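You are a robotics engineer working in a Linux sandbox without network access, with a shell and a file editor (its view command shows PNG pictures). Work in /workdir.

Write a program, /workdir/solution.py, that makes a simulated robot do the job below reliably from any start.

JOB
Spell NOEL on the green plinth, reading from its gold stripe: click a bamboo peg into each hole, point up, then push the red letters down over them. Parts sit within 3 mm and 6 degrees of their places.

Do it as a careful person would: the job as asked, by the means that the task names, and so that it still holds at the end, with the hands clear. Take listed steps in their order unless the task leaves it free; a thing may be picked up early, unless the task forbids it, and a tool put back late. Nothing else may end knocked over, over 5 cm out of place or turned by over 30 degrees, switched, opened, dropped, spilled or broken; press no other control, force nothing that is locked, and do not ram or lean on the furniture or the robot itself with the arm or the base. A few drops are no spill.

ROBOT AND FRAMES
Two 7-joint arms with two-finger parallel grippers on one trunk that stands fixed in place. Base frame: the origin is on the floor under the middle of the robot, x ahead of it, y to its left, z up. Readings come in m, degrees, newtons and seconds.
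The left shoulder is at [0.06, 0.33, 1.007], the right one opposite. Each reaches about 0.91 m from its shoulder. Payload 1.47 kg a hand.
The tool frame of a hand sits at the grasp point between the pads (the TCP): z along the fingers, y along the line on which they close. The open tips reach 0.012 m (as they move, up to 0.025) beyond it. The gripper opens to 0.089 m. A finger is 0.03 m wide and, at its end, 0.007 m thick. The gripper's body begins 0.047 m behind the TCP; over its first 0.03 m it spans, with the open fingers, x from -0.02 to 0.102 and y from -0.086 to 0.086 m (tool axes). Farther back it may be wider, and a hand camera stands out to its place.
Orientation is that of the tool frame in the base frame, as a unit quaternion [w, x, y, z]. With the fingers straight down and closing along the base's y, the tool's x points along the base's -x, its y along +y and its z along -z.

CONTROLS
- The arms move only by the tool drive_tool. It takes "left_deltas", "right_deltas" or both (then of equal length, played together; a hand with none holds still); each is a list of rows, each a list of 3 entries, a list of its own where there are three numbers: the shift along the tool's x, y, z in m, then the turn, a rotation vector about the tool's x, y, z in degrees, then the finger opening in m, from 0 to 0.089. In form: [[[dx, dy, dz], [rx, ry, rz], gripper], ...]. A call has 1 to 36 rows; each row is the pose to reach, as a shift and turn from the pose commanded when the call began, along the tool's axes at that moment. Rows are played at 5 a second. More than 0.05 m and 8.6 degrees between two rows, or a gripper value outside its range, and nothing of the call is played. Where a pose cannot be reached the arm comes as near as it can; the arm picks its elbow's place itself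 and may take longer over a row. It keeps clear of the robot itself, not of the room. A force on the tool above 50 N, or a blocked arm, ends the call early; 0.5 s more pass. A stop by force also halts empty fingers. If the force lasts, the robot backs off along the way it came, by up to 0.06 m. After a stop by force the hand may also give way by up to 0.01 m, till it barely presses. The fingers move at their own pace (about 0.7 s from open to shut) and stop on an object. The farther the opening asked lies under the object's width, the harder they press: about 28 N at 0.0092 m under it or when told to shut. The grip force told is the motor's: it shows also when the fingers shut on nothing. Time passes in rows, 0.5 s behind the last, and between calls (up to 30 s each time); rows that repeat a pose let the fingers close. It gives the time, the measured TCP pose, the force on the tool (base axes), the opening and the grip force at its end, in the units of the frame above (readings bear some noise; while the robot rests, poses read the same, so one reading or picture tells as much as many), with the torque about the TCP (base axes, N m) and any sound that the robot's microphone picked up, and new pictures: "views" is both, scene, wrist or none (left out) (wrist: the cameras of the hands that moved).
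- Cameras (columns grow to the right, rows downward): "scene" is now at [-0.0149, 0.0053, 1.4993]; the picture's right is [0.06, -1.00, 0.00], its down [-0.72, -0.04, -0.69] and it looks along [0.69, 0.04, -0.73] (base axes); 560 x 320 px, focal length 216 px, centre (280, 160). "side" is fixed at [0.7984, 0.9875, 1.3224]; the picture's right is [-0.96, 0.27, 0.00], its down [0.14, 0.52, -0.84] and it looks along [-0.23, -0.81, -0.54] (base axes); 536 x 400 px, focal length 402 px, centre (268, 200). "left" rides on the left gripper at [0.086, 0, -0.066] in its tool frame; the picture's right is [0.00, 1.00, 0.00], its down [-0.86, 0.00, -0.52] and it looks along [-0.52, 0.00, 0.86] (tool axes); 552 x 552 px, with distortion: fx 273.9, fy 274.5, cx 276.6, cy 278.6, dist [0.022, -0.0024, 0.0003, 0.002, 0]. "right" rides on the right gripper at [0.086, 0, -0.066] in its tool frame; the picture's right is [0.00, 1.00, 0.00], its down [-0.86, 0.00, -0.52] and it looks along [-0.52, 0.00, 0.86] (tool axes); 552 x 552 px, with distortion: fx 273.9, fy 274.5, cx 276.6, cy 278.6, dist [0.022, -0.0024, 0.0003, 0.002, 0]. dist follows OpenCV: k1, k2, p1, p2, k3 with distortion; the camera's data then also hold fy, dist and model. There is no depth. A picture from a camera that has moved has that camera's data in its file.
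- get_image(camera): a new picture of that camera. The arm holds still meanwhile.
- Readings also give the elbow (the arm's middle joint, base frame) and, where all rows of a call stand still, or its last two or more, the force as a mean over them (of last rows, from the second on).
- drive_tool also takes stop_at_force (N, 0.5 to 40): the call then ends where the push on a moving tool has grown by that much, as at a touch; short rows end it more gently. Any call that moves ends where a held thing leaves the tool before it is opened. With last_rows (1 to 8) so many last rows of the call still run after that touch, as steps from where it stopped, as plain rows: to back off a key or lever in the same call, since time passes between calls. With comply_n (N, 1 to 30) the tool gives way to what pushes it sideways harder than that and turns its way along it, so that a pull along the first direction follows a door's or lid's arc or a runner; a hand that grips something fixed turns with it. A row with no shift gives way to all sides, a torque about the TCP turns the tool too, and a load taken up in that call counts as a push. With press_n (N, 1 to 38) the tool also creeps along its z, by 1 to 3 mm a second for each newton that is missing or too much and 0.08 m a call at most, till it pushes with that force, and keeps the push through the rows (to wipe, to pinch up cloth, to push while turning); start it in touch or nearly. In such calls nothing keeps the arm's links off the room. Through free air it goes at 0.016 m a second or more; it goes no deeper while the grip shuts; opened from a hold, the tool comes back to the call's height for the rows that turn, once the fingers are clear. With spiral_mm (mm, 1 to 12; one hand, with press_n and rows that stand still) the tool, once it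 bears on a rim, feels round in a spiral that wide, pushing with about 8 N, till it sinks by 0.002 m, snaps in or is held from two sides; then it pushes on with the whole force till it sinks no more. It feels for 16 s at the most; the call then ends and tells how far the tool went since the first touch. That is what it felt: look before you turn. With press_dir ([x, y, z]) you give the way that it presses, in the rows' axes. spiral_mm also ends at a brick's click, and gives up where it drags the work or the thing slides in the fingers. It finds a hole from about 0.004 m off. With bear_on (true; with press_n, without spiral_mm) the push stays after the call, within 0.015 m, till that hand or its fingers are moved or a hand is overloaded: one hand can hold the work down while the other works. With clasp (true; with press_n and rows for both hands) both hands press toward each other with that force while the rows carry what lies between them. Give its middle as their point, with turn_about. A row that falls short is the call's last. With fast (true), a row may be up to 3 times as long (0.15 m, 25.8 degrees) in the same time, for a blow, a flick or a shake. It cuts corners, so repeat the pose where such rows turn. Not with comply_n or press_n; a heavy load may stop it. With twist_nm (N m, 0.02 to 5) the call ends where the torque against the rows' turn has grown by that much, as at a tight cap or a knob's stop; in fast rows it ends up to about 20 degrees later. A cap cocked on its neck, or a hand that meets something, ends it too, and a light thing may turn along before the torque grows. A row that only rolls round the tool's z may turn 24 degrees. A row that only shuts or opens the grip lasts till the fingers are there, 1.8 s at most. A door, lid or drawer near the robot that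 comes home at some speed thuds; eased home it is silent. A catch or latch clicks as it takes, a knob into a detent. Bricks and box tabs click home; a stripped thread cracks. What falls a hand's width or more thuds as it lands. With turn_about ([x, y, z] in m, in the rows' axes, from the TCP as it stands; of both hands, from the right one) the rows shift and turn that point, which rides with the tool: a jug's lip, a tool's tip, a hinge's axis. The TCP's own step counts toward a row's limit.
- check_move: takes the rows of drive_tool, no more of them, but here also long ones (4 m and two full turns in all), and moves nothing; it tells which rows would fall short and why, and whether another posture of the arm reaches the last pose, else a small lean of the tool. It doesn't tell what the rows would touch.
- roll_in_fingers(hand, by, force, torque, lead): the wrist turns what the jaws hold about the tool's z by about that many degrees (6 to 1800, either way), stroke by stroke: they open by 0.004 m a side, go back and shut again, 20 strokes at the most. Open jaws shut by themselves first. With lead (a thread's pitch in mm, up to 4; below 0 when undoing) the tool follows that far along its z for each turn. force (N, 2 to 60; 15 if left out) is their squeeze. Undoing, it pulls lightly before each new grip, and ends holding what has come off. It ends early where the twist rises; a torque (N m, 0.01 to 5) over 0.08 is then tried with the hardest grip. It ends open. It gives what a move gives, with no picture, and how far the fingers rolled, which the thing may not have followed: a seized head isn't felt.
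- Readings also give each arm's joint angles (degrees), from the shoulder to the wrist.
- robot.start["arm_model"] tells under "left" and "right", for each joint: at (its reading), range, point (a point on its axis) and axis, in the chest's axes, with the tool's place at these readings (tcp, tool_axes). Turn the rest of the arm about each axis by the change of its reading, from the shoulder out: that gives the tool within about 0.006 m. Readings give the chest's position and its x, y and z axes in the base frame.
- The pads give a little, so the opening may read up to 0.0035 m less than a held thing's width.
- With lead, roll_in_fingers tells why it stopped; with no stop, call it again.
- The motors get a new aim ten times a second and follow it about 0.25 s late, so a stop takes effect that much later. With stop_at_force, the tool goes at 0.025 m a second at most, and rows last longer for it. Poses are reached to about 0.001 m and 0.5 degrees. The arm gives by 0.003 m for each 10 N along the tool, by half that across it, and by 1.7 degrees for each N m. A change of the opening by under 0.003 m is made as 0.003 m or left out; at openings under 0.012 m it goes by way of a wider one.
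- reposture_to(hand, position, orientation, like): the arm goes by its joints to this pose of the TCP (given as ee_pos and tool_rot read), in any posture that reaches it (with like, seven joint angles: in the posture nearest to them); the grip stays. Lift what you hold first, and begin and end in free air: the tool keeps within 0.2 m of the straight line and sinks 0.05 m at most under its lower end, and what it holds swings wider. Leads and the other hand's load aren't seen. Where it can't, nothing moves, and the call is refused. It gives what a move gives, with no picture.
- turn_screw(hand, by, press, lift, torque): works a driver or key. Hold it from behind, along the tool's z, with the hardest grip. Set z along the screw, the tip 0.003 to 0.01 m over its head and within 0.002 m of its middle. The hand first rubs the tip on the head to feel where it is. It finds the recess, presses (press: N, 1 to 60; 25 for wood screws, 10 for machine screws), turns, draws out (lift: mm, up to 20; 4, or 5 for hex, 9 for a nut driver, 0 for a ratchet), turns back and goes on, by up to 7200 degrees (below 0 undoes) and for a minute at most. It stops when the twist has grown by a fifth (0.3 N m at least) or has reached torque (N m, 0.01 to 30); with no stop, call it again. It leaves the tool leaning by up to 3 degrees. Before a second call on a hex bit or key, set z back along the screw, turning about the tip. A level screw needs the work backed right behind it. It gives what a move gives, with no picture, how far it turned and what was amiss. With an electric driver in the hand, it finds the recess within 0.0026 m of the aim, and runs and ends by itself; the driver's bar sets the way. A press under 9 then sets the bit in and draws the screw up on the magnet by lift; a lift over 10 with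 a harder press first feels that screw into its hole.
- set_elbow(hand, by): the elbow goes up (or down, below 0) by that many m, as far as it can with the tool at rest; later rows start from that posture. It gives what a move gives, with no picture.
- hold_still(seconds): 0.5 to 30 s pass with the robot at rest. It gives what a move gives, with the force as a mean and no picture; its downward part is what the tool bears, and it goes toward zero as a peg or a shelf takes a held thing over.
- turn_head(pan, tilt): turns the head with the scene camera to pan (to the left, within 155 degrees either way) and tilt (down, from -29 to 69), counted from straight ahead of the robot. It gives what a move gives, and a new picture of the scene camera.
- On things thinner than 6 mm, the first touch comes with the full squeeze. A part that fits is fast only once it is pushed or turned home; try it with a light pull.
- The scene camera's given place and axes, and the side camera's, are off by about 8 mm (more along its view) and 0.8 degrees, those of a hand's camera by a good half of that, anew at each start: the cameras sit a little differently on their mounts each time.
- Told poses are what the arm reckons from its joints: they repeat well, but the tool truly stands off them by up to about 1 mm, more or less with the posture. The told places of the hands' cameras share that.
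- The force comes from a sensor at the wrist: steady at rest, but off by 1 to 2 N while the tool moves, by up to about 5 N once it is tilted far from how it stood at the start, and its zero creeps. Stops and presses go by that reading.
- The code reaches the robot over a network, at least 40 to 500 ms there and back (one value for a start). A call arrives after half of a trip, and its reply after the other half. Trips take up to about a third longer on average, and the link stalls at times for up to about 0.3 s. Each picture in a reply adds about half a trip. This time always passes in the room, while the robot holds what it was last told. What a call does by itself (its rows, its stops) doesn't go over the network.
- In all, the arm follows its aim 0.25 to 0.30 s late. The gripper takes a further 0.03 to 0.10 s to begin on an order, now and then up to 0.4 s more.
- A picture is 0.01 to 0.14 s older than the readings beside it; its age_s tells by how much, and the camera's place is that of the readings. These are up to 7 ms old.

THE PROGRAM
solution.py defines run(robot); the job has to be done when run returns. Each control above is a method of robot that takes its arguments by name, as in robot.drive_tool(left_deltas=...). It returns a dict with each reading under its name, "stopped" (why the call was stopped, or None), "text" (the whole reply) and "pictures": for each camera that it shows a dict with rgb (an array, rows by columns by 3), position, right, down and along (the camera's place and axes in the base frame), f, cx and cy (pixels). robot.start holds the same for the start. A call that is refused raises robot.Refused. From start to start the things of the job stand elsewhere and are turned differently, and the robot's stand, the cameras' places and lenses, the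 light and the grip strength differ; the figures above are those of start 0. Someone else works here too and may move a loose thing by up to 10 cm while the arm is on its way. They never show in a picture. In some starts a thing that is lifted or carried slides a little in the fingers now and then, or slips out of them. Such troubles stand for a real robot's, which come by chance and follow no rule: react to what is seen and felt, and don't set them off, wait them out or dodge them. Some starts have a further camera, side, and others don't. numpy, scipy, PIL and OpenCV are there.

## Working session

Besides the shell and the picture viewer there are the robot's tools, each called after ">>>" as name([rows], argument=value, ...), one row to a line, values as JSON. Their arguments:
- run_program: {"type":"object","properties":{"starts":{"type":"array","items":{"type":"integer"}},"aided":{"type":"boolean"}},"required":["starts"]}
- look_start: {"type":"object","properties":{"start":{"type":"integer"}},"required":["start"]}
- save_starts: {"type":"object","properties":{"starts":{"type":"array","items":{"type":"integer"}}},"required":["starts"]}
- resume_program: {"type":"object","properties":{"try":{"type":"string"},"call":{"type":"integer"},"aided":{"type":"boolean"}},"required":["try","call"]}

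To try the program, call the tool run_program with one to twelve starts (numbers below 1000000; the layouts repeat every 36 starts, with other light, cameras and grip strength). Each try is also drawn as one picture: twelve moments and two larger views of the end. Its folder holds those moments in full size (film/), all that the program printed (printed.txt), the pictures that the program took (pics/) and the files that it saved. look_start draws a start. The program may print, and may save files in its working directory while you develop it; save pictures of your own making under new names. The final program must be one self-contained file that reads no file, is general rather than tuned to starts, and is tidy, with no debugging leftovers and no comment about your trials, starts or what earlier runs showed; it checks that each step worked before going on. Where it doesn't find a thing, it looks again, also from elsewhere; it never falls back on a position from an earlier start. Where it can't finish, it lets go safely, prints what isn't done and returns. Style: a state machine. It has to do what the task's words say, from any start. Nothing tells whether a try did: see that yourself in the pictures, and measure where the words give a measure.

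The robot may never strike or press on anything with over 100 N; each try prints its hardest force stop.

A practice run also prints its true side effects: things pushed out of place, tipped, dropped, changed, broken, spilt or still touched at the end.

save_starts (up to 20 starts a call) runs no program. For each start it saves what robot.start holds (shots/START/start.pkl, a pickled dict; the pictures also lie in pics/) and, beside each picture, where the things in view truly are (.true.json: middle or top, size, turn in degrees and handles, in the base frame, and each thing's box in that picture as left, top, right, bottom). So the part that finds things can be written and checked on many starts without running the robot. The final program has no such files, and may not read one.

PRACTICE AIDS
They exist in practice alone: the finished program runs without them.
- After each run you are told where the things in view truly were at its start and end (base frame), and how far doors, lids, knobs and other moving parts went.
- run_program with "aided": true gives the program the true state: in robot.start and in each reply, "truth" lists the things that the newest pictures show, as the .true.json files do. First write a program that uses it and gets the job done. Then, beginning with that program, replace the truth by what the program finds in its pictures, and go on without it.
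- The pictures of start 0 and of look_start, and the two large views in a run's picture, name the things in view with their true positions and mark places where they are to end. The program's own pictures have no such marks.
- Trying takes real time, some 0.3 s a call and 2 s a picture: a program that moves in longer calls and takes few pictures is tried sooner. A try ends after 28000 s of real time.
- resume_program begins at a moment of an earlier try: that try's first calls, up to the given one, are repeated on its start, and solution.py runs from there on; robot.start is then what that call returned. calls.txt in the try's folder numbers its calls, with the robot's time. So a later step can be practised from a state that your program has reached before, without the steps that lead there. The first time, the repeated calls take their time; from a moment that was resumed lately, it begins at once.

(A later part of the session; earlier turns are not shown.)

```bash
cd /workdir && cat src/a_geometry.py src/b_arm.py
```

```text
"""Spell NOEL on the green plinth: click the pegs into its holes, then push the letters over them.

Lengths are in metres, angles in degrees, and poses are 4 x 4 matrices in the base frame.
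The frames of the plinth and of a letter have x to the reader's right, y away from the
reader and z up.  The job itself is the state machine `Job` at the end of the file.
"""
import collections
import enum
import functools
import itertools
import math
from dataclasses import dataclass, replace

import cv2
import numpy as np
from scipy import ndimage
from scipy.optimize import least_squares
from scipy.spatial.transform import Rotation

MM = 0.001
X, Y, Z = np.eye(3)
DOWN = np.diag([-1.0, 1.0, -1.0])      # fingers down, hand camera on the robot's side


class Trouble(Exception):
    """A step did not work out; the job looks again and goes on."""


# ---------------------------------------------------------------------------- geometry

def rot(axis, degrees):
    return Rotation.from_rotvec(np.asarray(axis, float) * math.radians(degrees)).as_matrix()


def pose(position=(0, 0, 0), rotation=np.eye(3)):
    """One pose, or a stack of them if the arguments are stacks."""
    position, rotation = np.asarray(position, float), np.asarray(rotation, float)
    result = np.zeros(np.broadcast_shapes(position.shape[:-1], rotation.shape[:-2]) + (4, 4))
    result[..., :3, :3], result[..., :3, 3], result[..., 3, 3] = rotation, position, 1
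    return result


def inverse(frame):
    return np.linalg.inv(frame)


def apply(frame, points):
    """Points given in a frame (or in each of a stack of frames), as seen from outside it."""
    points = np.asarray(points)
    moved = np.atleast_2d(points) @ np.swapaxes(frame[..., :3, :3], -1, -2) + frame[..., None, :3, 3]
    return moved[..., 0, :] if points.ndim == 1 else moved


def raised(frame, height):
    return pose(Z * height) @ frame


def nudge(six):
    """The pose of a shift and a rotation vector in radians."""
    return pose(six[:3], Rotation.from_rotvec(six[3:]).as_matrix())


def turn_of(frame):
    return Rotation.from_matrix(frame[..., :3, :3]).as_rotvec(degrees=True)


def apart(first, second):
    """Distance and angle between two poses."""
    step = inverse(first) @ second
    return np.linalg.norm(step[..., :3, 3], axis=-1), np.linalg.norm(turn_of(step), axis=-1)


def unit(vector):
    return vector / (np.linalg.norm(vector, axis=-1, keepdims=True) + 1e-12)


def heading_of(vector):
    return np.degrees(np.arctan2(vector[..., 1], vector[..., 0]))


def slant_of(vector):
    """Angle between a unit vector and straight up."""
    return np.degrees(np.arccos(np.clip(vector[..., 2], -1, 1)))


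def wrapped(degrees):
    return (degrees + 180) % 360 - 180


def pointing(heading, tilt):
    """Tool orientation with the fingers tilted from straight down toward a heading."""
    return rot(Z, heading) @ rot(Y, -tilt) @ DOWN


def swing_and_twist(frame):
    """A tool orientation as a twist about the vertical, followed by a swing away from it."""
    fingers = frame[:3, 2]
    swing = unit(np.cross(-Z, fingers)) * math.radians(slant_of(-fingers))
    rest = Rotation.from_rotvec(-swing).as_matrix() @ frame[:3, :3] @ DOWN
    return swing, heading_of(rest[:, 0])


def glide(start, end, long_way=False, step=0.03):
    """Tool poses along a straight line, without the start, close enough to be played as rows."""
    (swing0, twist0), (swing1, twist1) = swing_and_twist(start), swing_and_twist(end)
    twist = wrapped(twist1 - twist0)
    if long_way:
        twist -= math.copysign(360, twist)
    shift = end[:3, 3] - start[:3, 3]
    angle = math.hypot(twist, math.degrees(np.linalg.norm(swing1 - swing0)))
    count = max(1, math.ceil(np.linalg.norm(shift) / step), math.ceil(angle / 7))
    part = np.arange(1, count + 1)[:, None] / count
    turns = (Rotation.from_rotvec(swing0 + part * (swing1 - swing0))
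             * Rotation.from_rotvec(Z * np.radians(twist0 + part * twist)))
    return pose(start[:3, 3] + part * shift, turns.as_matrix() @ DOWN)


def backed(tool, distance):
    """A tool pose drawn back along its fingers."""
    return tool @ pose(-Z * distance)


def block(xs, ys, zs):
    """The corners of a box with limits in millimetres, as a 2 x 2 x 2 x 3 array."""
    return np.array(list(itertools.product(xs, ys, zs)), float).reshape(2, 2, 2, 3) * MM


def skin(corners, spacing):
    """Points all over the faces of a block."""
    lengths = [np.linalg.norm(np.diff(corners, axis=k), axis=-1).max() for k in range(3)]
    parts = [np.linspace(0, 1, math.ceil(length / spacing) + 1) for length in lengths]
    points = np.einsum('ai,bj,ck,ijkd->abcd', *[np.c_[1 - p, p] for p in parts], corners)
    outer = np.ones(points.shape[:3], bool)
    outer[1:-1, 1:-1, 1:-1] = False
    return points[outer]


# ---------------------------------------------------------------------------- the hand

WIDE_OPEN = 0.089
CAMERA_PLACE = np.array([0.086, 0.0, -0.066])
CAMERA_AIM = 17                        # from the fingers' direction to the free part of the picture
HAND_BODY = [block((-22, 32), (-55, 55), (-110, -48)), block((-38, 38), (-55, 55), (-165, -110)),
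             block((-57, -22), (-19, 19), (-122, -82)), block((72, 114), (-16, 16), (-102, -60)),
             block((32, 80), (-14, 14), (-128, -88)), block((-42, 42), (-42, 42), (-290, -165))]


def finger_reach(opening):
    """How far the finger tips lie beyond the TCP."""
    return np.interp(opening / MM, [0, 8, 20, 40, 70, 89], [24.2, 24.9, 25.1, 24.1, 18.6, 11.8]) * MM


def finger_blocks(opening):
    inner, tip = opening / MM / 2, finger_reach(opening) / MM
    bend_y = np.interp(opening / MM, [8, 30, 70, 89], [57, 67, 82, 88])
    bend_z = np.interp(opening / MM, [8, 30, 70, 89], [-44, -50, -65, -75])
    link = block((-7, 7), (inner, bend_y), (bend_z - 14, bend_z + 6))
    link[:, 0, 1, 1:] = np.array([inner + 18, tip - 44]) * MM
    link[:, 0, 0, 1] = 0.02
    finger = [block((-15, 15), (inner, inner + 7), (tip - 42, tip)),
              block((-8, 8), (inner + 7, inner + 14), (tip - 44, tip - 11)),
              block((-13, 13), (inner, inner + 18), (tip - 56, tip - 43)), link]
    return finger + [part * [1, -1, 1] for part in finger]


@functools.lru_cache(None)
def hand_points(opening):
    return np.vstack([skin(part, 0.007) for part in finger_blocks(opening)]
                     + [skin(part, 0.014) for part in HAND_BODY])


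# ---------------------------------------------------------------------------- the arms

class Kinematics:
    """The arm model, for many postures (rows of seven angles in radians) at once."""

    ARM_LENGTH, WRIST_OFFSET, HAND_LENGTH = 0.649, 0.076, 0.247

    def __init__(self, model, chest):
        self.at = np.radians(model['at'])
        self.limits = np.radians(np.array(model['range']) + [7, -7]).T
        self.points = np.array(model['point']) + chest
        self.axes = unit(np.array(model['axis']))
        self.tool = pose(np.array(model['tcp']) + chest,
                         Rotation.from_matrix(np.array(model['tool_axes']).T).as_matrix())
        self.cross = np.array([np.cross(np.eye(3), axis) for axis in self.axes])
        self.shoulder = self.points[0]

    def forward(self, postures):
        """The tool's pose, and a point on each joint's axis with that axis."""
        angles = (postures - self.at)[..., None, None]
        turns = np.eye(3) + np.sin(angles) * self.cross + (1 - np.cos(angles)) * (self.cross @ self.cross)
        rotation, shift, points, axes = np.tile(np.eye(3), (len(postures), 1, 1)), 0, [], []
        for joint in range(7):
            points.append(rotation @ self.points[joint] + shift)
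            axes.append(rotation @ self.axes[joint])
            rotation = rotation @ turns[:, joint]
            shift = points[-1] - rotation @ self.points[joint]
        return pose(shift, rotation) @ self.tool, np.stack(points, 1), np.stack(axes, 1)

    def solve(self, goal, postures, rounds):
        """Postures moved toward the goal, and how far each of them stays off it."""
        for round_ in range(rounds + 1):
            tool, points, axes = self.forward(postures)
            error = np.hstack([goal[:3, 3] - tool[:, :3, 3],
                               0.3 * np.radians(turn_of(goal @ inverse(tool)))])
            miss = np.linalg.norm(error, axis=1)
            if round_ == rounds or miss.max() < 0.3 * MM:
                return postures, miss
            slope = np.concatenate([np.cross(axes, tool[:, None, :3, 3] - points), 0.3 * axes], 2)
            normal = np.swapaxes(slope, 1, 2) @ slope + 2e-4 * np.eye(6)
            step = (slope @ np.linalg.solve(normal, error[..., None]))[..., 0]
            step *= np.minimum(1, 0.4 / (np.abs(step).max(1, keepdims=True) + 1e-9))
            postures = np.clip(postures + step, *self.limits)

    def strain(self, postures):
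        """How far postures are from an easy one with the elbow up."""
        elbow_drop = 0.3 + self.shoulder[2] - self.forward(postures)[1][:, 3, 2]
        return (4 * elbow_drop + 20 * np.maximum(0, elbow_drop - 0.22) + 0.15 * (postures[:, [0, 2, 4]] ** 2).sum(1)
                + 2 * np.maximum(0, 0.3 - postures[:, 5]) + 2 * np.maximum(0, np.abs(postures[:, 6]) - 2.7))

    def postures_for(self, goal):
        """Up to six postures with the elbow up that reach the goal, the easiest first."""
        facing = math.radians(heading_of(goal[:3, 3] - self.shoulder)) * self.axes[0, 2]
        seeds = [[facing + 0.6 * lean, 0.5, -lean, 1.4, wrist, 1.1, roll]
                 for lean in (-0.7, 0, 0.7) for wrist in (-1, 0, 1) for roll in (-2.3, 0, 2.3)]
        postures, miss = self.solve(goal, np.array(seeds), 25)
        strain, kept = self.strain(postures), []
        for index in np.argsort(strain):
            if miss[index] < MM and strain[index] < 3 and len(kept) < 6 \
                    and all(np.abs(postures[index] - other).max() > 0.3 for other in kept):
                kept.append(postures[index])
        return np.reshape(kept, (-1, 7))

    def follow(self, postures, path):
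        """The postures along a path, from each of those that can follow it without a jump."""
        trails = np.array(postures)[:, None]
        rolls = self.roll(np.concatenate([self.forward(trails[:1, 0])[0], path]))
        if np.abs(np.diff(rolls)).max(initial=0) > 180:
            return trails[:0]
        for goal in path:
            if len(trails):
                moved, miss = self.solve(goal, trails[:, -1], 5)
                good = (miss < 2 * MM) & (np.abs(moved - trails[:, -1]).max(1) < 0.6)
                trails = np.concatenate([trails, moved[:, None]], 1)[good]
        return trails

    def links(self, posture):
        """Shoulder, elbow, wrist, the back of the hand and the TCP."""
        tool, joints, _ = self.forward(posture.reshape(1, 7))
        return np.vstack([joints[0, [0, 3, 4]], apply(tool[0], [[0, 0, -self.HAND_LENGTH], [0, 0, 0]])])

    def shoulder_from_wrist(self, tools):
        """Where the shoulder lies from the back of the hand, along the tool's axes."""
        return np.einsum('...i,...ij->...j', self.shoulder - tools[..., :3, 3], tools[..., :3, :3]) \
            + Z * self.HAND_LENGTH

    def spare_reach(self, tools):
        """By how much the arm could be shorter and still reach these poses."""
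        x, y, z = np.moveaxis(self.shoulder_from_wrist(tools), -1, 0)
        return self.ARM_LENGTH - np.hypot(z, np.hypot(x, y) - self.WRIST_OFFSET)

    def roll(self, tools):
        """About the angle of the last joint; its stops lie where the camera faces the shoulder."""
        return heading_of(-self.shoulder_from_wrist(tools))

    def effort(self, tools):
        """A rough cost of holding these poses; infinite for those out of reach."""
        spare, tilt = self.spare_reach(tools), slant_of(-tools[..., :3, 2])
        bend = slant_of(-unit(self.shoulder_from_wrist(tools)))
        cost = ((tilt / 60) ** 2 + 1.5 * np.clip(1 - spare / 0.04, 0, 1) ** 2
                + np.clip((np.abs(self.roll(tools)) - 150) / 20, 0, 2) + np.clip((50 - bend) / 20, 0, 2))
        return np.where((spare > 0.004) & (tilt < 77), cost, np.inf)

    def within_reach(self, tool, spare=0.02):
        """The pose, drawn level toward the shoulder as far as is needed to reach it."""
        inward = unit((self.shoulder - tool[:3, 3]) * [1, 1, 0])
        tools = pose(np.arange(0, 0.3, 0.005)[:, None] * inward) @ tool
        return tools[np.argmax(self.spare_reach(tools) >= spare)]


class Arm:
    """One arm: its readings, its commanded pose and the calls that move it."""

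    def __init__(self, robot, readings, side):
        self.robot, self.readings, self.side = robot, readings, side
        self.outward = 1 if side == 'left' else -1
        self.model = Kinematics(readings['arm_model'][side], np.array(readings['chest position']))
        self.commanded, self.opening = self.tool, WIDE_OPEN
        self.mount_error = np.eye(4)
        self.board_yellow = 0.32

    def read(self, name):
        return self.readings[f'{self.side}_{name}']

    @property
    def tool(self):
        w, x, y, z = self.read('tool_rot')
        return pose(self.read('ee_pos'), Rotation.from_quat([x, y, z, w]).as_matrix())

    @property
    def posture(self):
        return np.radians([self.read('joint angles')])

    @property
    def width(self):
        return self.read('grip_width')

    @property
    def links(self):
        return self.model.links(self.posture)

    def rows(self, path):
        steps = inverse(self.commanded) @ path
        return [[shift.tolist(), turn.tolist(), float(self.opening)]
                for shift, turn in zip(steps[:, :3, 3], turn_of(steps))]

    def drive(self, path, touching=False, **options):
        """Play a path of tool poses; the reply of the last call tells whether it was stopped."""
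        for first in range(0, len(path), 36):
            part = np.asarray(path[first:first + 36])
            reply = self.robot.drive_tool(**{f'{self.side}_deltas': self.rows(part)}, **options)
            self.readings.update(reply)
            self.commanded = part[-1]
            if reply['stopped'] or 'press_n' in options:
                self.commanded = self.tool
                return reply
        distance, angle = apart(self.commanded, self.tool)
        if not touching and (distance > 2 * MM or angle > 1.5):
            self.readings.update(self.robot.hold_still(seconds=0.5))
            distance, angle = apart(self.commanded, self.tool)
            if distance > 2 * MM or angle > 1.5:
                self.commanded = self.tool
        return reply

    def move(self, path, **options):
        """Play a path through free air, and make sure that the tool has come to its end."""
        reply = self.drive([*path, path[-1]], **options)
        if not reply['stopped'] and not self.is_at(path[-1], 1.5 * MM):
            reply = self.drive(glide(self.commanded, path[-1]))
        if reply['stopped'] or not self.is_at(path[-1], 6 * MM):
            raise Trouble(f"the {self.side} hand did not get there ({reply['stopped'] or 'out of reach'})")

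    def can_follow(self, path):
        """Ask the robot whether the hand would get along a path."""
        picked = np.unique(np.linspace(0, len(path) - 1, 36).round().astype(int))
        reply = self.robot.check_move(**{f'{self.side}_deltas': self.rows(np.asarray(path)[picked])})
        return f'{self.side} hand would fall short' not in reply

    def move_to(self, goal, step=0.03, **options):
        self.move(glide(self.commanded, goal, step=step), **options)

    def is_at(self, goal, tolerance):
        distance, angle = apart(goal, self.tool)
        return distance < tolerance and angle < tolerance / MM

    def open_to(self, opening):
        if opening != self.opening:
            self.opening = opening
            self.drive([self.commanded] * 2, touching=True)

    def reposture(self, goal, posture):
        """Go by the joints; False if the robot finds no way."""
        x, y, z, w = Rotation.from_matrix(goal[:3, :3]).as_quat()
        try:
            reply = self.robot.reposture_to(hand=self.side, position=goal[:3, 3].tolist(),
                                            orientation=[w, x, y, z], like=np.degrees(posture).tolist())
        except self.robot.Refused:
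            return False
        self.readings.update(reply)
        self.commanded = goal if self.is_at(goal, 2 * MM) and not reply['stopped'] else self.tool
        return self.is_at(goal, 0.01)
```

```bash
cd /workdir && cat src/c_view.py src/d_plinth.py src/e_solids.py
```

```text
# ---------------------------------------------------------------------------- pictures

class View:
    """An undistorted picture with its camera, and what the robot hides of it."""

    def __init__(self, picture, arms, carrier=None):
        self.carrier = carrier
        self.told = pose(picture['position'], Rotation.from_matrix(
            np.array([picture['right'], picture['down'], picture['along']]).T).as_matrix())
        self.focal = np.array([picture['f'], picture.get('fy', picture['f'])])
        self.centre = np.array([picture['cx'], picture['cy']]) - 0.5
        rgb = np.ascontiguousarray(picture['rgb'])
        if 'dist' in picture:
            matrix = np.vstack([np.c_[np.diag(self.focal), self.centre], Z])
            maps = cv2.initUndistortRectifyMap(matrix, np.array(picture['dist']), None, matrix,
                                               rgb.shape[1::-1], cv2.CV_32FC1)
            rgb = cv2.remap(rgb, *maps, cv2.INTER_CUBIC, borderMode=cv2.BORDER_REPLICATE)
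        self.rgb = cv2.GaussianBlur(rgb.astype(np.float32), (0, 0), 0.7)
        self.shape = rgb.shape[:2]
        self.arms = [(arm is carrier, arm.tool, arm.width, arm.links) for arm in arms]

    @property
    def camera(self):
        return self.told @ self.carrier.mount_error if self.carrier else self.told

    def project(self, points, camera=None):
        """Pixels of points; those behind the camera land far outside the picture."""
        camera = self.camera if camera is None else camera
        seen = (points - camera[:3, 3]) @ camera[:3, :3]
        pixels = seen[..., :2] / np.maximum(seen[..., 2:], 1e-3) * self.focal + self.centre
        return np.where(seen[..., 2:] > 1e-3, np.clip(pixels, -5000, 5000), -5000)

    def scale_at(self, points):
        """Pixels per metre at these points."""
        return self.focal[0] / np.maximum(self.depths(points), 0.02)

    def on_level(self, pixels, height):
        """Where the rays of pixels meet a level plane."""
        camera = self.camera
        rays = np.c_[(pixels - self.centre) / self.focal, np.ones(len(pixels))] @ camera[:3, :3].T
        return camera[:3, 3] + rays * ((height - camera[2, 3]) / np.minimum(rays[:, 2:], -1e-3))

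    def sample(self, image, points, outside=0.0):
        """Values of an image of this view's size at the pixels of points."""
        return sample(np.asarray(image, np.float32), self.project(points), outside)

    def sees(self, points):
        return self.sample(self.hidden, points, outside=1) < 0.5

    def cover(self, blocks):
        """Mask of what convex solids, each given by its corners, cover of the picture."""
        mask = np.zeros(self.shape, np.uint8)
        for corners in blocks:
            points = skin(corners, 0.04)
            points = points[self.depths(points) > 0.015]
            if len(points) > 2:
                cv2.fillConvexPoly(mask, cv2.convexHull(np.rint(self.project(points)).astype(np.int32)), 1)
        return mask

    def recalibrated(self):
        for name in ('hidden', 'red', 'bamboo', 'pale'):
            self.__dict__.pop(name, None)

    def depths(self, points):
        camera = self.camera
        return (points - camera[:3, 3]) @ camera[:3, 2]

    def hidden(self):
        mask = np.zeros(self.shape, np.uint8)
        for own, tool, width, links in self.arms:
            parts = finger_blocks(width) + ([] if own else HAND_BODY)
            mask |= cv2.dilate(self.cover([apply(tool, part) for part in parts]), disc(7 if own else 3))
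            if own:
                mask[-70:] = 1
                continue
            for start, end in itertools.pairwise(links[:4]):
                for point in np.linspace(start, end, 12):
                    if self.scale_at(point) < self.focal[0] / 0.08:
                        cv2.circle(mask, np.rint(self.project(point)).astype(int).tolist(),
                                   int(0.075 * self.scale_at(point)), 1, -1)
        return mask > 0

    def green(self):
        red, green, blue = np.moveaxis(self.rgb, 2, 0)
        return (green > 1.25 * red + 2) & (green > 1.05 * blue)

    def wood(self):
        red, green, blue = np.moveaxis(self.rgb, 2, 0)
        return (red > 1.03 * green) & (red < 1.8 * green) & (green > 1.14 * blue) & (red > 25)

    def yellow(self):
        """Yellowness, the same in light and shadow: white < table < board < bamboo < gold."""
        return np.log((self.rgb[..., :2].min(2).clip(0) + 4) / (self.rgb[..., 2].clip(0) + 4))

    def red(self):
        """From 1 on the letters' red to -1 on other colours, and 0 where the picture can't tell."""
        red, others = self.rgb[..., 0], self.rgb[..., 1:].max(2)
        redness = np.clip((red - 1.9 * others - 4) / (0.3 * red + 4), -1, 1)
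        doubt = np.where(self.hidden, 0, np.where(grown(self.green, 1), 0.3, 1))
        return np.where(redness < 0, redness * doubt, redness).astype(np.float32)

    def bamboo(self):
        """The same for the colour of the pegs."""
        over_board = self.yellow - self.carrier.board_yellow
        gold = grown(cv2.blur(over_board, (3, 3)) > 0.42, 2)
        likeness = np.clip((over_board - 0.115) / 0.05, -1, 1)
        unsure = gold | (likeness < 0) & (self.hidden | grown(self.red > 0, 1))
        return np.where(unsure, 0, likeness).astype(np.float32)

    def pale(self):
        """The same for white, grey and black, which belong to neither the table nor the kit."""
        pale = (self.yellow < self.carrier.board_yellow - 0.2) & ~self.green
        return np.where(self.hidden | grown(self.red > 0, 1), 0, 2 * pale - 1).astype(np.float32)


def grown(mask, radius):
    return cv2.dilate(mask.astype(np.uint8), disc(radius)) > 0


def disc(radius):
    return cv2.getStructuringElement(cv2.MORPH_ELLIPSE, (2 * radius + 1,) * 2)


def sample(image, pixels, outside=0.0):
    """Interpolated values of a float32 image at an array of pixels of any shape."""
    flat = pixels.reshape(-1, 2).astype(np.float32)
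    padded = np.pad(flat, ((0, -len(flat) % 256 if len(flat) else 256), (0, 0))).reshape(-1, 256, 2)
    values = cv2.remap(image, padded, None, cv2.INTER_LINEAR, borderValue=(outside,) * 3)
    return values.reshape(-1, *image.shape[2:])[:len(flat)].reshape(pixels.shape[:-1] + image.shape[2:])


def level_grid(xs, ys, height):
    return np.stack(np.broadcast_arrays(xs[:, None], ys[None], height), -1)


# ---------------------------------------------------------------------------- the plinth

BOARD, TABLE = -0.024, -0.036          # their levels, from the plinth's top
USUAL_TOP = 0.776                      # where the search for the plinth's top begins
HOLES = np.array([[x * MM, 0, 0] for x in (-148, -98, -41, 21, 53, 101, 142)])


def spot_plinth(views):
    """A rough pose of the plinth: a green bar of its size on a wooden ground."""
    cell = 0.005
    grid = level_grid(np.arange(0.3, 1.1, cell), np.arange(-0.7, 0.7, cell), USUAL_TOP)
    green, wood = (np.max([view.sample(getattr(view, colour), grid) for view in views], 0)
                   for colour in ('green', 'wood'))
    unseen = ~np.any([view.sees(grid) for view in views], 0)
    offsets = level_grid(*[np.arange(-45, 46) * cell] * 2, 0.0)
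    best, found = 0.1, None
    for yaw in range(-180, 0, 6):
        along, across = np.abs(offsets @ rot(Z, yaw))[..., :2].transpose(2, 0, 1)
        bar = (along < 0.175) & (across < 0.026)
        ground = (along < 0.21) & (across < 0.075) & ~((along < 0.185) & (across < 0.04))
        score = (cv2.filter2D(np.maximum(green, 0.2 * unseen), -1, bar / bar.sum())
                 - cv2.filter2D(1.5 * green + 1 - np.maximum(wood, 0.7 * unseen), -1, ground / ground.sum()))
        if score.max() > best:
            best, found = score.max(), pose(grid.reshape(-1, 3)[score.argmax()], rot(Z, yaw))
    return found


def dark_spots(view):
    """Middles of the round dark spots on green, in pixels."""
    green = view.rgb[..., 1]
    ground = cv2.morphologyEx(green, cv2.MORPH_CLOSE, np.ones((31, 31), np.uint8))
    count, labels, boxes, middles = cv2.connectedComponentsWithStats((green < 0.6 * ground).astype(np.uint8))
    spots = []
    for label in range(1, count):
        left, top, width, height, area = boxes[label]
        if area < 8 or max(width, height) > 30 or area < 0.5 * width * height or min(left, top) < 5:
            continue
        window = np.s_[top - 5:top + height + 5, left - 5:left + width + 5]
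        spot = (labels[window] == label).astype(np.uint8)
        ring = cv2.dilate(spot, disc(4)) > cv2.dilate(spot, disc(2))
        if view.green[window][ring].mean() > 0.85 and not view.hidden[window][spot > 0].any():
            spots.append(middles[label])
    return np.array(spots).reshape(-1, 2)


def match_holes(view, near):
    """Lay the row of holes over a view's dark spots, with the gold stripe in front of it.

    Gives the numbers of the holes seen, their pixels and the plinth's pose, or None.
    """
    pixels = dark_spots(view)
    spots = view.on_level(pixels, near[2, 3])
    close = np.linalg.norm(spots - near[:3, 3], axis=1) < 0.3
    pixels, spots = pixels[close], spots[close]
    best, match = 3.0, None
    for a, b in itertools.permutations(spots, 2):
        for i, j in itertools.combinations(range(len(HOLES)), 2):
            stretch = np.linalg.norm(b - a) / (HOLES[j, 0] - HOLES[i, 0])
            if j - i < 2 or abs(stretch - 1) > 0.15:
                continue
            middle = a - unit(b - a) * stretch * HOLES[i, 0]
            gaps = np.linalg.norm(middle + HOLES[:, None, :1] * stretch * unit(b - a) - spots, axis=2)
            hit = gaps.min(1) < 4 * MM
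            score = (1 - gaps.min(1)[hit] / 0.01).sum() - 4 * abs(stretch - 1) \
                - 5 * np.linalg.norm(middle - near[:3, 3])
            if score > best:
                camera = view.camera[:3, 3]
                plinth = pose(camera + (middle - camera) / stretch, rot(Z, heading_of(b - a)))
                front, back = (view.sample(view.yellow, apply(plinth, HOLES + side * Y)) for side in (-0.025, 0.025))
                if (front - back).mean() > 0.1:
                    best, match = score, (np.flatnonzero(hit), pixels[gaps.argmin(1)[hit]], plinth)
    return match


def calibrate(sightings, plinth, arms):
    """Fit the plinth's pose and the mounts of the hand cameras to sightings of the holes.

    Each picture may also have been taken a little off the pose that its arm reckoned.
    """
    spread = np.r_[np.tile([0.004, 0.004, 0.008, 0.007, 0.007, 0.007], len(arms)),
                   np.tile([0.0005] * 3 + [0.001] * 3, len(sightings))]

    def unpack(values):
        errors = [nudge(six) for six in values[4:].reshape(-1, 6)]
        return plinth @ nudge([*values[:3], 0, 0, values[3]]), dict(zip(arms, errors)), errors[len(arms):]

    def misses(values):
        frame, mounts, strays = unpack(values)
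        gaps = [view.project(apply(frame, HOLES[numbers]), view.told @ mounts[view.carrier] @ stray) - pixels
                for (view, numbers, pixels), stray in zip(sightings, strays)]
        return np.r_[np.vstack(gaps).ravel() / 0.25, values[4:] / spread]

    fit = least_squares(misses, np.zeros(4 + len(spread)), x_scale=0.005)
    fit = least_squares(misses, fit.x, x_scale=0.005, loss='soft_l1', f_scale=3, max_nfev=8)
    frame, mounts, _ = unpack(fit.x)
    board = apply(frame, level_grid(np.arange(-0.3, 0.3, 0.01), np.array([-0.16, -0.08, -0.06]), BOARD))
    for arm in arms:
        arm.mount_error = mounts[arm]
        arm.board_yellow = np.median(np.concatenate(
            [view.sample(view.yellow, board)[view.sample(view.wood, board) > 0.9]
             for view, _, _ in sightings if view.carrier is arm]))
    for view, _, _ in sightings:
        view.recalibrated()
    return frame, 0.25 * np.median(np.abs(fit.fun[:-len(spread)]))


# ---------------------------------------------------------------------------- fitting solids to pictures

def silhouette(view, things):
    """Mask of things, each a pair of a solid (with convex pieces) and a pose, which may squash it."""
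    mask = np.zeros(view.shape, np.uint8)
    for solid, frame in things:
        for piece in solid.pieces:
            corners = apply(frame, piece)
            if view.depths(corners).min() > 0.01:
                hull = cv2.convexHull(np.rint(view.project(corners) * 16).astype(np.int32))
                cv2.fillConvexPoly(mask, hull, 1, shift=4)
    return mask


def outline(view, solid, frame):
    """Points along the outlines of a solid's pieces, and the outward normals in the picture."""
    points, normals = [np.zeros((0, 3))], [np.zeros((0, 2))]
    for piece in solid.pieces:
        corners = apply(frame, piece)
        if view.depths(corners).min() > 0.01:
            pixels = view.project(corners)
            first = cv2.convexHull(pixels.astype(np.float32), returnPoints=False)[:, 0]
            second = np.roll(first, -1)
            edges = corners[second] - corners[first]
            counts = np.ceil(np.linalg.norm(edges, axis=1) / (5 * solid.grain)).astype(int)
            edge = np.repeat(np.arange(len(counts)), counts)
            share = (np.arange(len(edge)) - (np.cumsum(counts) - counts)[edge] + 0.5) / counts[edge]
            points.append(corners[first][edge] + share[:, None] * edges[edge])
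            normals.append(unit((pixels[second] - pixels[first])[edge, ::-1] * [1, -1]))
    return np.vstack(points), np.vstack(normals)


def stiffness(lengths, angles, axes=np.eye(3)):
    """For a pose that may give by these lengths along, and these angles about, three axes."""
    basis = np.kron(np.eye(2), axes)
    return basis @ np.diag(np.r_[lengths, np.radians(angles)] ** -2.0) @ basis.T


FAST = stiffness((0.05 * MM,) * 3, (0.05,) * 3)
AT_REST = stiffness((0.02, 0.02, 0.5 * MM), (0.3, 0.3, 20))
ANYHOW = stiffness((0.02, 0.02, 0.02), (20, 20, 20))


class Evidence:
    """What some views show of one colour, apart from what other known things explain."""

    def __init__(self, views, colour, others=()):
        self.views, self.images = views, []
        for view in views:
            image = getattr(view, colour)
            self.images.append(np.where(grown(silhouette(view, others), 2), np.minimum(image, 0), image))

    def compare(self, solid, frame):
        """Areas over all views: the silhouette on the colour, off it, and the colour right beside it."""
        totals = np.zeros(3)
        for view, image in zip(self.views, self.images):
            mask = silhouette(view, [(solid, frame)])
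            left, top, width, height = cv2.boundingRect(mask)
            if width:
                scale = view.scale_at(frame[:3, 3])
                near, far = (min(round(size * solid.grain * scale + 1), 40) for size in (1, 5))
                window = np.s_[max(top - far, 0):top + height + far, max(left - far, 0):left + width + far]
                mask, part = mask[window], image[window]
                inner, beside = cv2.erode(mask, disc(near)), grown(mask, far) & ~grown(mask, near)
                totals += np.array([(part.clip(0) * mask).sum(), -(part.clip(None, 0) * inner).sum(),
                                    (part.clip(0) * beside).sum()]) / max(scale, 700) ** 2
        return totals

    def gain(self, solid, frame):
        return self.compare(solid, frame) @ [1, -2, -1]

    def misfit(self, solid, frame):
        """The share of the silhouettes that is wrong; None if too little of them is in sight."""
        on, off, beside = self.compare(solid, frame)
        return (off + beside) / (on + off) if on + off > solid.least_area else None

    def fits(self, solid, frame, tolerance):
        misfit = self.misfit(solid, frame)
        return misfit is not None and misfit < tolerance

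    def edge_equations(self, solid, frame, reach):
        """How far the silhouettes' edges are from the colour's edges, and how a move changes that."""
        slopes, gaps = [], []
        for view, image in zip(self.views, self.images):
            points, normals = outline(view, solid, frame)
            pixels, scales, rows = view.project(points), view.scale_at(points), np.arange(len(points))
            steps = np.linspace(-1, 1, 25) * np.maximum(reach * scales, 3)[:, None]
            profiles = sample(image, pixels[:, None] + steps[..., None] * normals[:, None])
            last = np.cumsum(profiles - 0.3 * np.linspace(-1, 1, 25), axis=1).argmax(1).clip(0, 23)
            inside, outside = profiles[rows, last], profiles[rows, last + 1]
            across = steps[rows, last] + np.clip(inside / (inside - outside + 1e-6), -1, 2) * steps[:, 13]
            edge = pixels + across[:, None] * normals
            own = silhouette(view, [(solid, frame)]).astype(np.float32)
            good = ((sample(own, pixels + 2 * normals) < 0.3) & (sample(image, edge - 2 * normals) > 0.5)
                    & (sample(image, edge + 2 * normals) < -0.1))
            ahead = -((pixels - view.centre) * normals).sum(1, keepdims=True) / view.focal[0]
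            pushes = np.hstack([normals, ahead]) @ view.camera[:3, :3].T
            weights = good / np.hypot(0.7 / scales, solid.grain / 2) / 3
            slopes.append(np.hstack([pushes, np.cross(points - frame[:3, 3], pushes)]) * weights[:, None])
            gaps.append(across / scales * weights)
        return np.vstack(slopes), np.concatenate(gaps)

    def refine(self, solid, frame, hold, reaches=(9, 7, 5, 3, 2)):
        """Move a pose until its silhouettes fit; a stiffness holds it to where it began."""
        moved = np.zeros(6)
        for reach in reaches:
            slopes, gaps = self.edge_equations(solid, frame, reach * solid.grain)
            step = np.zeros(6)
            for _ in range(3):
                trust = slopes.T / (1 + ((gaps - slopes @ step) / (0.22 * reach)) ** 2)
                step = np.linalg.solve(trust @ slopes + hold, trust @ gaps - hold @ moved)
            moved += step
            frame = pose(frame[:3, 3] + step[:3], nudge(step)[:3, :3] @ frame[:3, :3])
        return frame

    def best(self, solid, guesses, hold):
        """The best of several refined guesses."""
        fits = [self.refine(solid, guess, hold, (9, 9, 7, 5, 3, 2)) for guess in guesses]
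        return max(fits, key=lambda frame: self.gain(solid, frame))

    def carve(self, points, slack):
        """Indices of the points that no view shows off the colour, and how many show them on it."""
        kept, votes = np.arange(len(points)), np.zeros(len(points))
        for view, image in zip(self.views, self.images):
            seen = view.sample(cv2.dilate(image, disc(slack)), points[kept])
            kept, votes = kept[seen > -0.5], (votes + (seen > 0.5))[seen > -0.5]
        return kept, votes
```

```bash
cd /workdir && cat src/f_things.py src/g_room.py
```

```text
# ---------------------------------------------------------------------------- the letters

LETTER_SIZE = np.array([0.07, 0.03, 0.11])
RESTS = [np.eye(3), rot(X, 180), rot(X, 90), rot(X, -90), rot(Y, 90), rot(Y, -90)]


class Shape:
    """A letter: convex outlines in millimetres, drawn out to the letter's thickness."""

    grain, least_area, tolerance = 1.5 * MM, 4e-4, 0.08
    foot, slack = -Z * LETTER_SIZE[2] / 2, (6 * MM, 5)

    def __init__(self, name, outlines, holes, place, look_alikes):
        self.name, self.holes = name, holes
        self.seat = pose([place * MM, 0, LETTER_SIZE[2] / 2])
        self.look_alikes = pose(rotation=[np.eye(3), *look_alikes])
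        self.pieces = [np.array([[x, y, z] for y in (-15, 15) for x, z in corners]) * MM for corners in outlines]
        grid = np.moveaxis(np.mgrid[-35:36:2.5, -15:16:2.5, -55:56:2.5], 0, 3)
        face = [[any(cv2.pointPolygonTest(np.float32(corners), (x, z), True) > -1.3 for corners in outlines)
                 for x, _, z in column] for column in grid[:, 0]]
        inside = np.pad(np.broadcast_to(np.array(face)[:, None], grid.shape[:3]), 1)
        depth = ndimage.distance_transform_cdt(inside)[1:-1, 1:-1, 1:-1]
        self.surface = grid[depth == 1] * MM
        self.sparse = grid[::2, ::3, ::2][depth[::2, ::3, ::2] == 1] * MM
        self.core = grid[2::4, 2::4, 2::5][depth[2::4, 2::4, 2::5] > 1] * MM

    def alike(self, first, second, distance, angle):
        """Whether two poses give the same silhouettes, within a distance and an angle."""
        distances, angles = apart(first, second @ self.look_alikes)
        return distances[0] < distance and angles.min() < angle

    def distinct(self, turns, angle):
        """The orientations that differ from each other by more than an angle."""
        kept = np.zeros((0, 3, 3))
        for turn in turns:
            traces = np.einsum('aij,bij->ab', kept, turn @ self.look_alikes[:, :3, :3])
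            if not (traces > 1 + 2 * math.cos(math.radians(angle))).any():
                kept = np.concatenate([kept, [turn]])
        return kept

    def resting_turns(self):
        return self.distinct([rot(Z, yaw) @ rest for rest in RESTS for yaw in range(0, 360, 15)], 5)

    def all_turns(self):
        return self.distinct(Rotation.random(5000, random_state=0).as_matrix(), 18)


def bar(left, right, low, high):
    return [(left, low), (right, low), (right, high), (left, high)]


O_SIDE = [(11, -55), (18, -54.2), (23.5, -51.9), (28.3, -48.3), (31.9, -43.5), (34.2, -38), (35, -32),
          (35, 32), (34.2, 38), (31.9, 43.5), (28.3, 48.3), (23.5, 51.9), (18, 54.2), (11, 55)]
N_STROKE = [(-35, 55), (-35, 50), (13, -55), (35, -55), (35, -50), (-13, 55)]
LETTERS = [
    Shape('N', [bar(-35, -15, -55, 55), bar(15, 35, -55, 55), N_STROKE], (0, 1), -123, [rot(Y, 180)]),
    Shape('O', [O_SIDE, [(-x, z) for x, z in O_SIDE], bar(-12, 12, 31, 55), bar(-12, 12, -55, -31)],
          (2,), -41, [rot(Y, 180), rot(Z, 180), rot(X, 180)]),
    Shape('E', [bar(-35, -11, -55, 55), bar(-35, 35, -55, -31), bar(-35, 27, -11, 11), bar(-35, 35, 31, 55)],
          (3, 4), 41, [rot(X, 180)]),
    Shape('L', [bar(-35, -11, -55, 55), bar(-35, 35, -55, -31)], (5, 6), 123, []),
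]


class RedSpace:
    """The cells of a box over the table that look red from all sides."""

    CELL, RIM = 0.006, 14

    def __init__(self, evidence, low, high):
        self.corner = np.array(low) - self.CELL * self.RIM
        size = np.ceil((np.array(high) - low) / self.CELL).astype(int)
        cells = np.argwhere(np.ones(size, bool)) + self.RIM
        kept, votes = evidence.carve(self.corner + cells * self.CELL, 2)
        self.scores = np.full(size + 2 * self.RIM, -1.5, np.float32)
        self.scores[tuple(cells[kept].T)] = np.where(votes >= 2, 1, -0.2)
        near = ndimage.maximum_filter(ndimage.binary_erosion(self.scores > 0), 7)
        self.middles = cells[near[tuple(cells.T)]]

    def guesses(self, shape, turns, levels=None):
        """Poses of a letter that fill the red cells best, a few for each place."""
        found, scores_at = [], self.scores.ravel()
        strides = np.array(self.scores.strides) // self.scores.itemsize
        cells = self.middles[self.middles.sum(1) % 2 == 0 if levels else (self.middles % 2 == 0).all(1)]
        cells = cells[::len(cells) // (60000 if levels else 6000) + 1]
        for turn in turns:
            middles, heights = cells, self.corner[2] + cells[:, 2] * self.CELL
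            if levels:
                wanted = np.array(levels) + np.abs(turn[2]) @ LETTER_SIZE / 2
                nearest = wanted[np.abs(heights[:, None] - wanted).argmin(1)]
                level = np.abs(heights - nearest) < self.CELL / 2
                middles, heights = cells[level], nearest[level]
            bases, offsets = middles @ strides, np.rint(shape.core @ turn.T / self.CELL).astype(int) @ strides
            likely = np.flatnonzero(scores_at[bases[:, None] + offsets[::7]].mean(1) > 0.1)
            scores = scores_at[bases[likely, None] + offsets].mean(1)
            while len(likely) and scores.max() > 0.3:
                tied = likely[scores > scores.max() - 0.02]
                tied = tied[np.abs(middles[tied] - middles[tied[0]]).max(1) <= 6]
                best = tied[np.abs(middles[tied] - middles[tied].mean(0)).sum(1).argmin()]
                place = [*(self.corner + middles[best] * self.CELL)[:2], heights[best]]
                found.append((scores.max(), pose(place, turn)))
                elsewhere = np.abs(middles[likely] - middles[best]).max(1) > 6
                likely, scores = likely[elsewhere], scores[elsewhere]
        kept = []
        for _, frame in sorted(found, key=lambda guess: -guess[0])[:500]:
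            rivals = [other for other in kept if np.linalg.norm(other[:3, 3] - frame[:3, 3]) < 0.045]
            if len(rivals) < 6 and len(kept) < 24 and not any(shape.alike(frame, other, 0.02, 35) for other in rivals):
                kept.append(frame)
        return kept


def find_letters(views, shapes, others, low, high, top):
    """Poses of those letters that the views show beyond doubt within a box, and doubtful ones.

    Letters are sought at rest on the table, the board or the plinth first, then in any pose.
    """
    sure, doubtful = {}, {}
    for tumbled in (False, True):
        known = [*others, *sure.items()]
        evidence = Evidence(views, 'red', known)
        space, fits = RedSpace(evidence, low, high), []
        for shape in shapes:
            if shape not in sure:
                guesses = space.guesses(shape, shape.resting_turns, [top + TABLE, top + BOARD, top])
                fits += [(shape, evidence.refine(shape, frame, AT_REST), 1.0) for frame in guesses]
                if tumbled:
                    fits += [(shape, evidence.refine(shape, frame, ANYHOW, (9, 9, 7, 7, 5, 3, 2)), 0.98)
                             for frame in space.guesses(shape, shape.all_turns) + guesses[:6]]
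        chosen, leads = {}, {}
        while fits:
            evidence = Evidence(views, 'red', [*known, *chosen.items()])
            gains = np.array([favour * evidence.gain(shape, frame) for shape, frame, favour in fits])
            if gains.max() < 1e-3:
                break
            shape, frame, _ = fits[gains.argmax()]
            rivals = [gain for gain, (other, rival, _) in zip(gains, fits) if apart(frame, rival)[0] < 0.05
                      and not (other is shape and shape.alike(frame, rival, 0.012, 20))]
            chosen[shape], leads[shape] = frame, 1 - max(rivals, default=0) / gains.max()
            fits = [fit for fit, gain in zip(fits, gains) if fit[0] is not shape and gain > 1e-3]
        doubtful = {}
        for shape, frame in chosen.items():
            evidence = Evidence(views, 'red', [*known, *(pair for pair in chosen.items() if pair[0] is not shape)])
            clear = evidence.fits(shape, frame, 0.06 if tumbled else 0.025) and leads[shape] > 0.025
            (sure if clear else doubtful)[shape] = frame
        if len(sure) == len(shapes):
            break
    return sure, doubtful


def hole_contrast(view, shape, frame, others):
    """How plainly the lower end of a letter at this pose shows holes; None if it isn't seen well."""
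    sight = view.camera[:3, 3] - apply(frame, -Z * LETTER_SIZE[2] / 2)
    if -unit(sight) @ frame[:3, 2] < 0.5 or np.linalg.norm(sight) > 0.33:
        return None
    screen = silhouette(view, [pair for pair in others if view.depths(pair[1][:3, 3]) < view.depths(frame[:3, 3])])
    colour = cv2.GaussianBlur(view.rgb[..., 0] - view.rgb[..., 1], (0, 0), 0.7)
    patch, dips = level_grid(np.arange(-8, 9), np.arange(-10, 11), -52) * MM, []
    for hole in shape.holes:
        points = apply(frame, patch + X * (HOLES[hole, 0] - shape.seat[0, 3]))
        if view.sees(points).all() and (view.sample(view.red, points) > 0).mean() > 0.6 \
                and not view.sample(screen, points).any():
            shades = view.sample(colour, points)
            dips.append((1 - shades / ndimage.grey_closing(shades, 13).clip(5))[4:-4, 5:-5].max())
    return np.mean(dips) if dips else None


# ---------------------------------------------------------------------------- the pegs

PEG_LENGTH, PEG_RADIUS, HOLE_DEPTH, RACK_SHOWING = 0.038, 0.004, 0.018, 0.026
RACK_HOLES = np.array([[x * MM, -0.12, -0.012] for x in range(-120, 121, 40)])


class Peg:
    """A peg; its frame has its origin at the point, and z away from the foot."""

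    name, grain, least_area, tolerance = 'peg', 0.6 * MM, 4e-5, 0.4
    foot, slack = -Z * PEG_LENGTH, (2.5 * MM, 5)

    def __init__(self, frame, showing=PEG_LENGTH, hole=None):
        self.frame, self.showing, self.hole, self.home = frame, showing, hole, False

    @property
    def pieces(self):
        ring = np.array([rot(Z, angle) @ X for angle in range(0, 360, 36)])
        return [np.vstack([ring * radius - Z * depth for radius, depth in
                           ((0.7 * MM, 0), (PEG_RADIUS, 0.0055), (PEG_RADIUS, self.showing))])]

    @property
    def surface(self):
        return skin(block((-3, 3), (-3, 3), (-self.showing / MM, 0)), 0.002)

    sparse = surface

    @property
    def standing(self):
        return slant_of(self.frame[:3, 2]) < 25


def lying_turns(axis):
    """The two orientations of a lying peg in which its y is level."""
    level = unit(np.cross(Z, axis))
    return np.c_[np.cross(level, axis), level, axis] @ np.array([np.eye(3), rot(Z, 180)])


def find_pegs(views, known, plinth):
    """Pegs in any pose on the table, apart from the known ones; also places that are in doubt."""
    evidence = Evidence(views, 'bamboo', [(peg, peg.frame) for peg in known])
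    grid = np.moveaxis(np.mgrid[-0.65:0.65:0.003, -0.25:0.3:0.003, TABLE + 0.003:0.04:0.003], 0, 3).astype(np.float32)
    free = np.flatnonzero(grid[..., 2] > kit_levels(grid[:, :, :1]) + 2 * MM)
    kept, votes = evidence.carve(apply(plinth, grid.reshape(-1, 3)[free]), 1)
    solid = np.zeros(grid.shape[:3], bool)
    solid.ravel()[free[kept[votes >= 2]]] = True
    labels, _ = ndimage.label(solid)
    found, doubtful = [], []
    for label, window in enumerate(ndimage.find_objects(labels), 1):
        points = apply(plinth, grid[window][labels[window] == label])
        if not 15 < len(points) < 600:
            continue
        middle = points.mean(0)
        axis = np.linalg.svd(points - middle, full_matrices=False)[2][0]
        turns = [np.eye(3), *(lying_turns(sign * way)[0] for way in (axis, unit(axis * [1, 1, 0])) for sign in (1, -1))]
        peg = Peg(None)
        peg.frame = evidence.best(peg, [pose(middle + turn[:, 2] * PEG_LENGTH / 2, turn) for turn in turns], ANYHOW)
        misfit = evidence.misfit(peg, peg.frame)
        leads = [point_lead(view, peg) for view in views]
        if misfit is not None and misfit < 0.15 and (peg.standing or sum(leads) > 3 * MM):
            found.append(peg)
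        elif misfit is not None and misfit < 0.5:
            doubtful.append((misfit, middle))
    return found, [middle for _, middle in sorted(doubtful, key=lambda pair: pair[0])]


def point_lead(view, peg):
    """How much wider a peg is at its foot than at its point, if a view shows it near and from the side."""
    sight = peg.frame[:3, 3] - view.camera[:3, 3]
    if np.linalg.norm(sight) > 0.22 or abs(unit(sight) @ peg.frame[:3, 2]) > 0.6:
        return 0.0
    across = np.linspace(-6, 6, 25)[:, None] * MM * unit(np.cross(peg.frame[:3, 2], sight))
    point, foot = (view.sample(view.bamboo, apply(peg.frame, -Z * depth) + across).clip(0).sum() * 0.5 * MM
                   for depth in (1.5 * MM, PEG_LENGTH - 1.5 * MM))
    return foot - point


# ---------------------------------------------------------------------------- room to move

class Relief:
    """The height of whatever stands at each place of the table."""

    CELL, CORNER, SHAPE = 0.002, np.array([0.0, -0.9]), (600, 900)

    def __init__(self, heights):
        self.heights = np.array(np.broadcast_to(heights, self.SHAPE), np.float32)
        self.widened = {}

    def cells(self, points):
        index = np.clip(((points[..., :2] - self.CORNER) / self.CELL).astype(int), 0, np.array(self.SHAPE) - 1)
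        return index[..., 0], index[..., 1]

    def plus(self, clouds):
        """This relief with things added, each given by points on its surface."""
        result = Relief(self.heights)
        for points in clouds:
            np.maximum.at(result.heights, self.cells(points), points[:, 2])
        return result

    def under(self, points, berth):
        """The greatest height within a berth around each point."""
        if berth not in self.widened:
            self.widened[berth] = cv2.dilate(self.heights, disc(round(berth / self.CELL)))
        return self.widened[berth][self.cells(points)]

    def headroom(self, frames, points, berth):
        """For each of the frames, how high a body riding with it stays over everything."""
        placed = apply(frames, points)
        return (placed[..., 2] - self.under(placed, berth)).min(-1)


KIT = [((-370, 370), (-180, 60), BOARD), ((-140, 140), (-132, -108), -0.012),       # board, rack,
       ((-190, 190), (-44, 44), -0.012), ((-175, 175), (-30, 30), 0.0)]             # cradle, plinth


def kit_levels(points):
    """The level of the table or the kit under points, all in the plinth's frame."""
    x, y, levels = points[..., 0] / MM, points[..., 1] / MM, TABLE
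    for (left, right), (near, far), level in KIT:
        levels = np.where((left < x) & (x < right) & (near < y) & (y < far), level, levels)
    return levels


def kit_relief(plinth):
    middles = [corner + (np.arange(size) + 0.5) * Relief.CELL for corner, size in zip(Relief.CORNER, Relief.SHAPE)]
    return Relief(plinth[2, 3] + kit_levels(apply(inverse(plinth), level_grid(*middles, 0.0))))


def find_clutter(views, plinth):
    """Points within the other things that stand on the table around the board."""
    grid = np.moveaxis(np.mgrid[-0.6:0.6:0.006, -0.18:0.3:0.006, TABLE + 0.006:0.12:0.006], 0, 3)
    columns = apply(plinth, grid[kit_levels(grid[:, :, 0]) == TABLE])
    kept, votes = Evidence(views, 'pale').carve(columns.reshape(-1, 3), 0)
    solid = np.zeros(columns.shape[:2], bool)
    solid.ravel()[kept[votes >= 2]] = True
    return columns[solid & (solid.cumsum(1) > 0.6 * np.arange(solid.shape[1]))]


def routes(arm, start, goal, body, relief, margin=0.012):
    """Paths of the tool that keep a body riding with it clear of the relief, the lowest first."""
    if relief.headroom(goal, body, 0.002) < -MM:
        return
    top, ways = max(start[2, 3], goal[2, 3]), [False, True]
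    for level in [0, *np.arange(top, top + 0.25, 0.02)]:
        above = [arm.model.within_reach(raised(end, level - end[2, 3]), 0.012) if level > end[2, 3] + MM else end
                 for end in (start, goal)]
        rise = [] if above[0] is start else list(glide(start, above[0]))
        descent = [] if above[1] is goal else list(glide(above[1], goal))
        if descent and relief.headroom(glide(above[1], goal, step=0.008), body, 0.002).min() < -MM:
            continue
        for long_way in list(ways):
            fine = np.array([above[0], *glide(*above, long_way, step=0.015)])
            if relief.headroom(fine, body, margin).min() >= margin / 2:
                ways.remove(long_way)
                yield np.array(rise + list(glide(*above, long_way, step=0.04)) + descent)
        if not ways:
            return


def gap_between(links, other_links):
    """The least distance between the middle lines of two arms."""
    first, second = (np.concatenate([np.linspace(a, b, 8) for a, b in itertools.pairwise(chain)])
                     for chain in (links, other_links))
    return np.linalg.norm(first[:, None] - second, axis=2).min()


def travel(arm, goal, relief, posture=None):
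    """Take an empty hand to a pose; a posture that is given is the one to arrive in."""
    body = hand_points(round(arm.width, 2))
    if posture is None:
        postures = arm.model.postures_for(goal)
        if not len(postures):
            raise Trouble(f'the {arm.side} hand cannot reach that pose')
        posture = postures[0]
    for path in routes(arm, arm.commanded, goal, body, relief):
        trails = arm.model.follow(arm.posture, path)
        if len(trails) and np.abs(trails[0, -1] - posture).max() < 1.2 and len(path) < 30:
            try:
                return arm.move(path)
            except Trouble:
                break
    aloft = relief.heights.max() + 0.11
    if arm.commanded[2, 3] < aloft - 0.01:
        arm.move_to(arm.model.within_reach(raised(arm.commanded, aloft - arm.commanded[2, 3])))
    above = goal if goal[2, 3] > aloft else arm.model.within_reach(raised(goal, aloft - goal[2, 3]))
    if not arm.reposture(above, posture):
        for tool in (arm.commanded, above):
            neutral = pose(arm.model.shoulder + [0.42, 0, 0.08], pointing(swing_and_twist(tool)[1], 0))
            for easy in arm.model.postures_for(neutral)[:1]:
                arm.reposture(neutral, easy)
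        if not arm.reposture(above, posture):
            raise Trouble(f'the {arm.side} arm finds no way')
    if above is not goal:
        arm.move_to(goal)


def viewpoints(arm, target, heading, pitch, distance, roll, relief):
    """Poses from which an arm's camera looks at a target about as wished, the best first."""
    changes = np.array(list(itertools.product(
        (0, -15, 15, -30, 30, -50, 50), (0, 10, 20, 35), (1, 1.2, 1.45, 1.8),
        range(-180, 180, 45) if roll is None else (roll, roll - 35, roll + 35))), float)
    headings, pitches = heading + changes[:, 0], np.minimum(pitch + changes[:, 1], 90)
    sights = Rotation.from_euler('ZYZ', np.c_[headings, pitches - 90, changes[:, 3]], degrees=True).as_matrix()
    turns = sights @ pointing(0, -CAMERA_AIM)
    tools = pose(target + sights[:, :, 2] * distance * changes[:, 2:3] - turns @ CAMERA_PLACE, turns)
    cost = np.abs(changes[:, 0]) / 30 + changes[:, 1] / 18 + 2.5 * (changes[:, 2] - 1)
    cost += apart(arm.commanded, tools)[1] / 250 if roll is None else np.abs(changes[:, 3] - roll) / 70
    good = (arm.model.spare_reach(tools) > 0.02) & (slant_of(-turns[:, :, 2]) < 66) & (tools[:, 0, 3] > 0.28)
    for index in np.flatnonzero(good)[np.argsort(cost[good])]:
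        if relief.headroom(tools[index], hand_points(WIDE_OPEN), 0.02) > 0.02:
            postures = arm.model.postures_for(tools[index])
            if len(postures) and arm.model.strain(postures[:1])[0] < 1.5:
                yield tools[index], postures[0]
```

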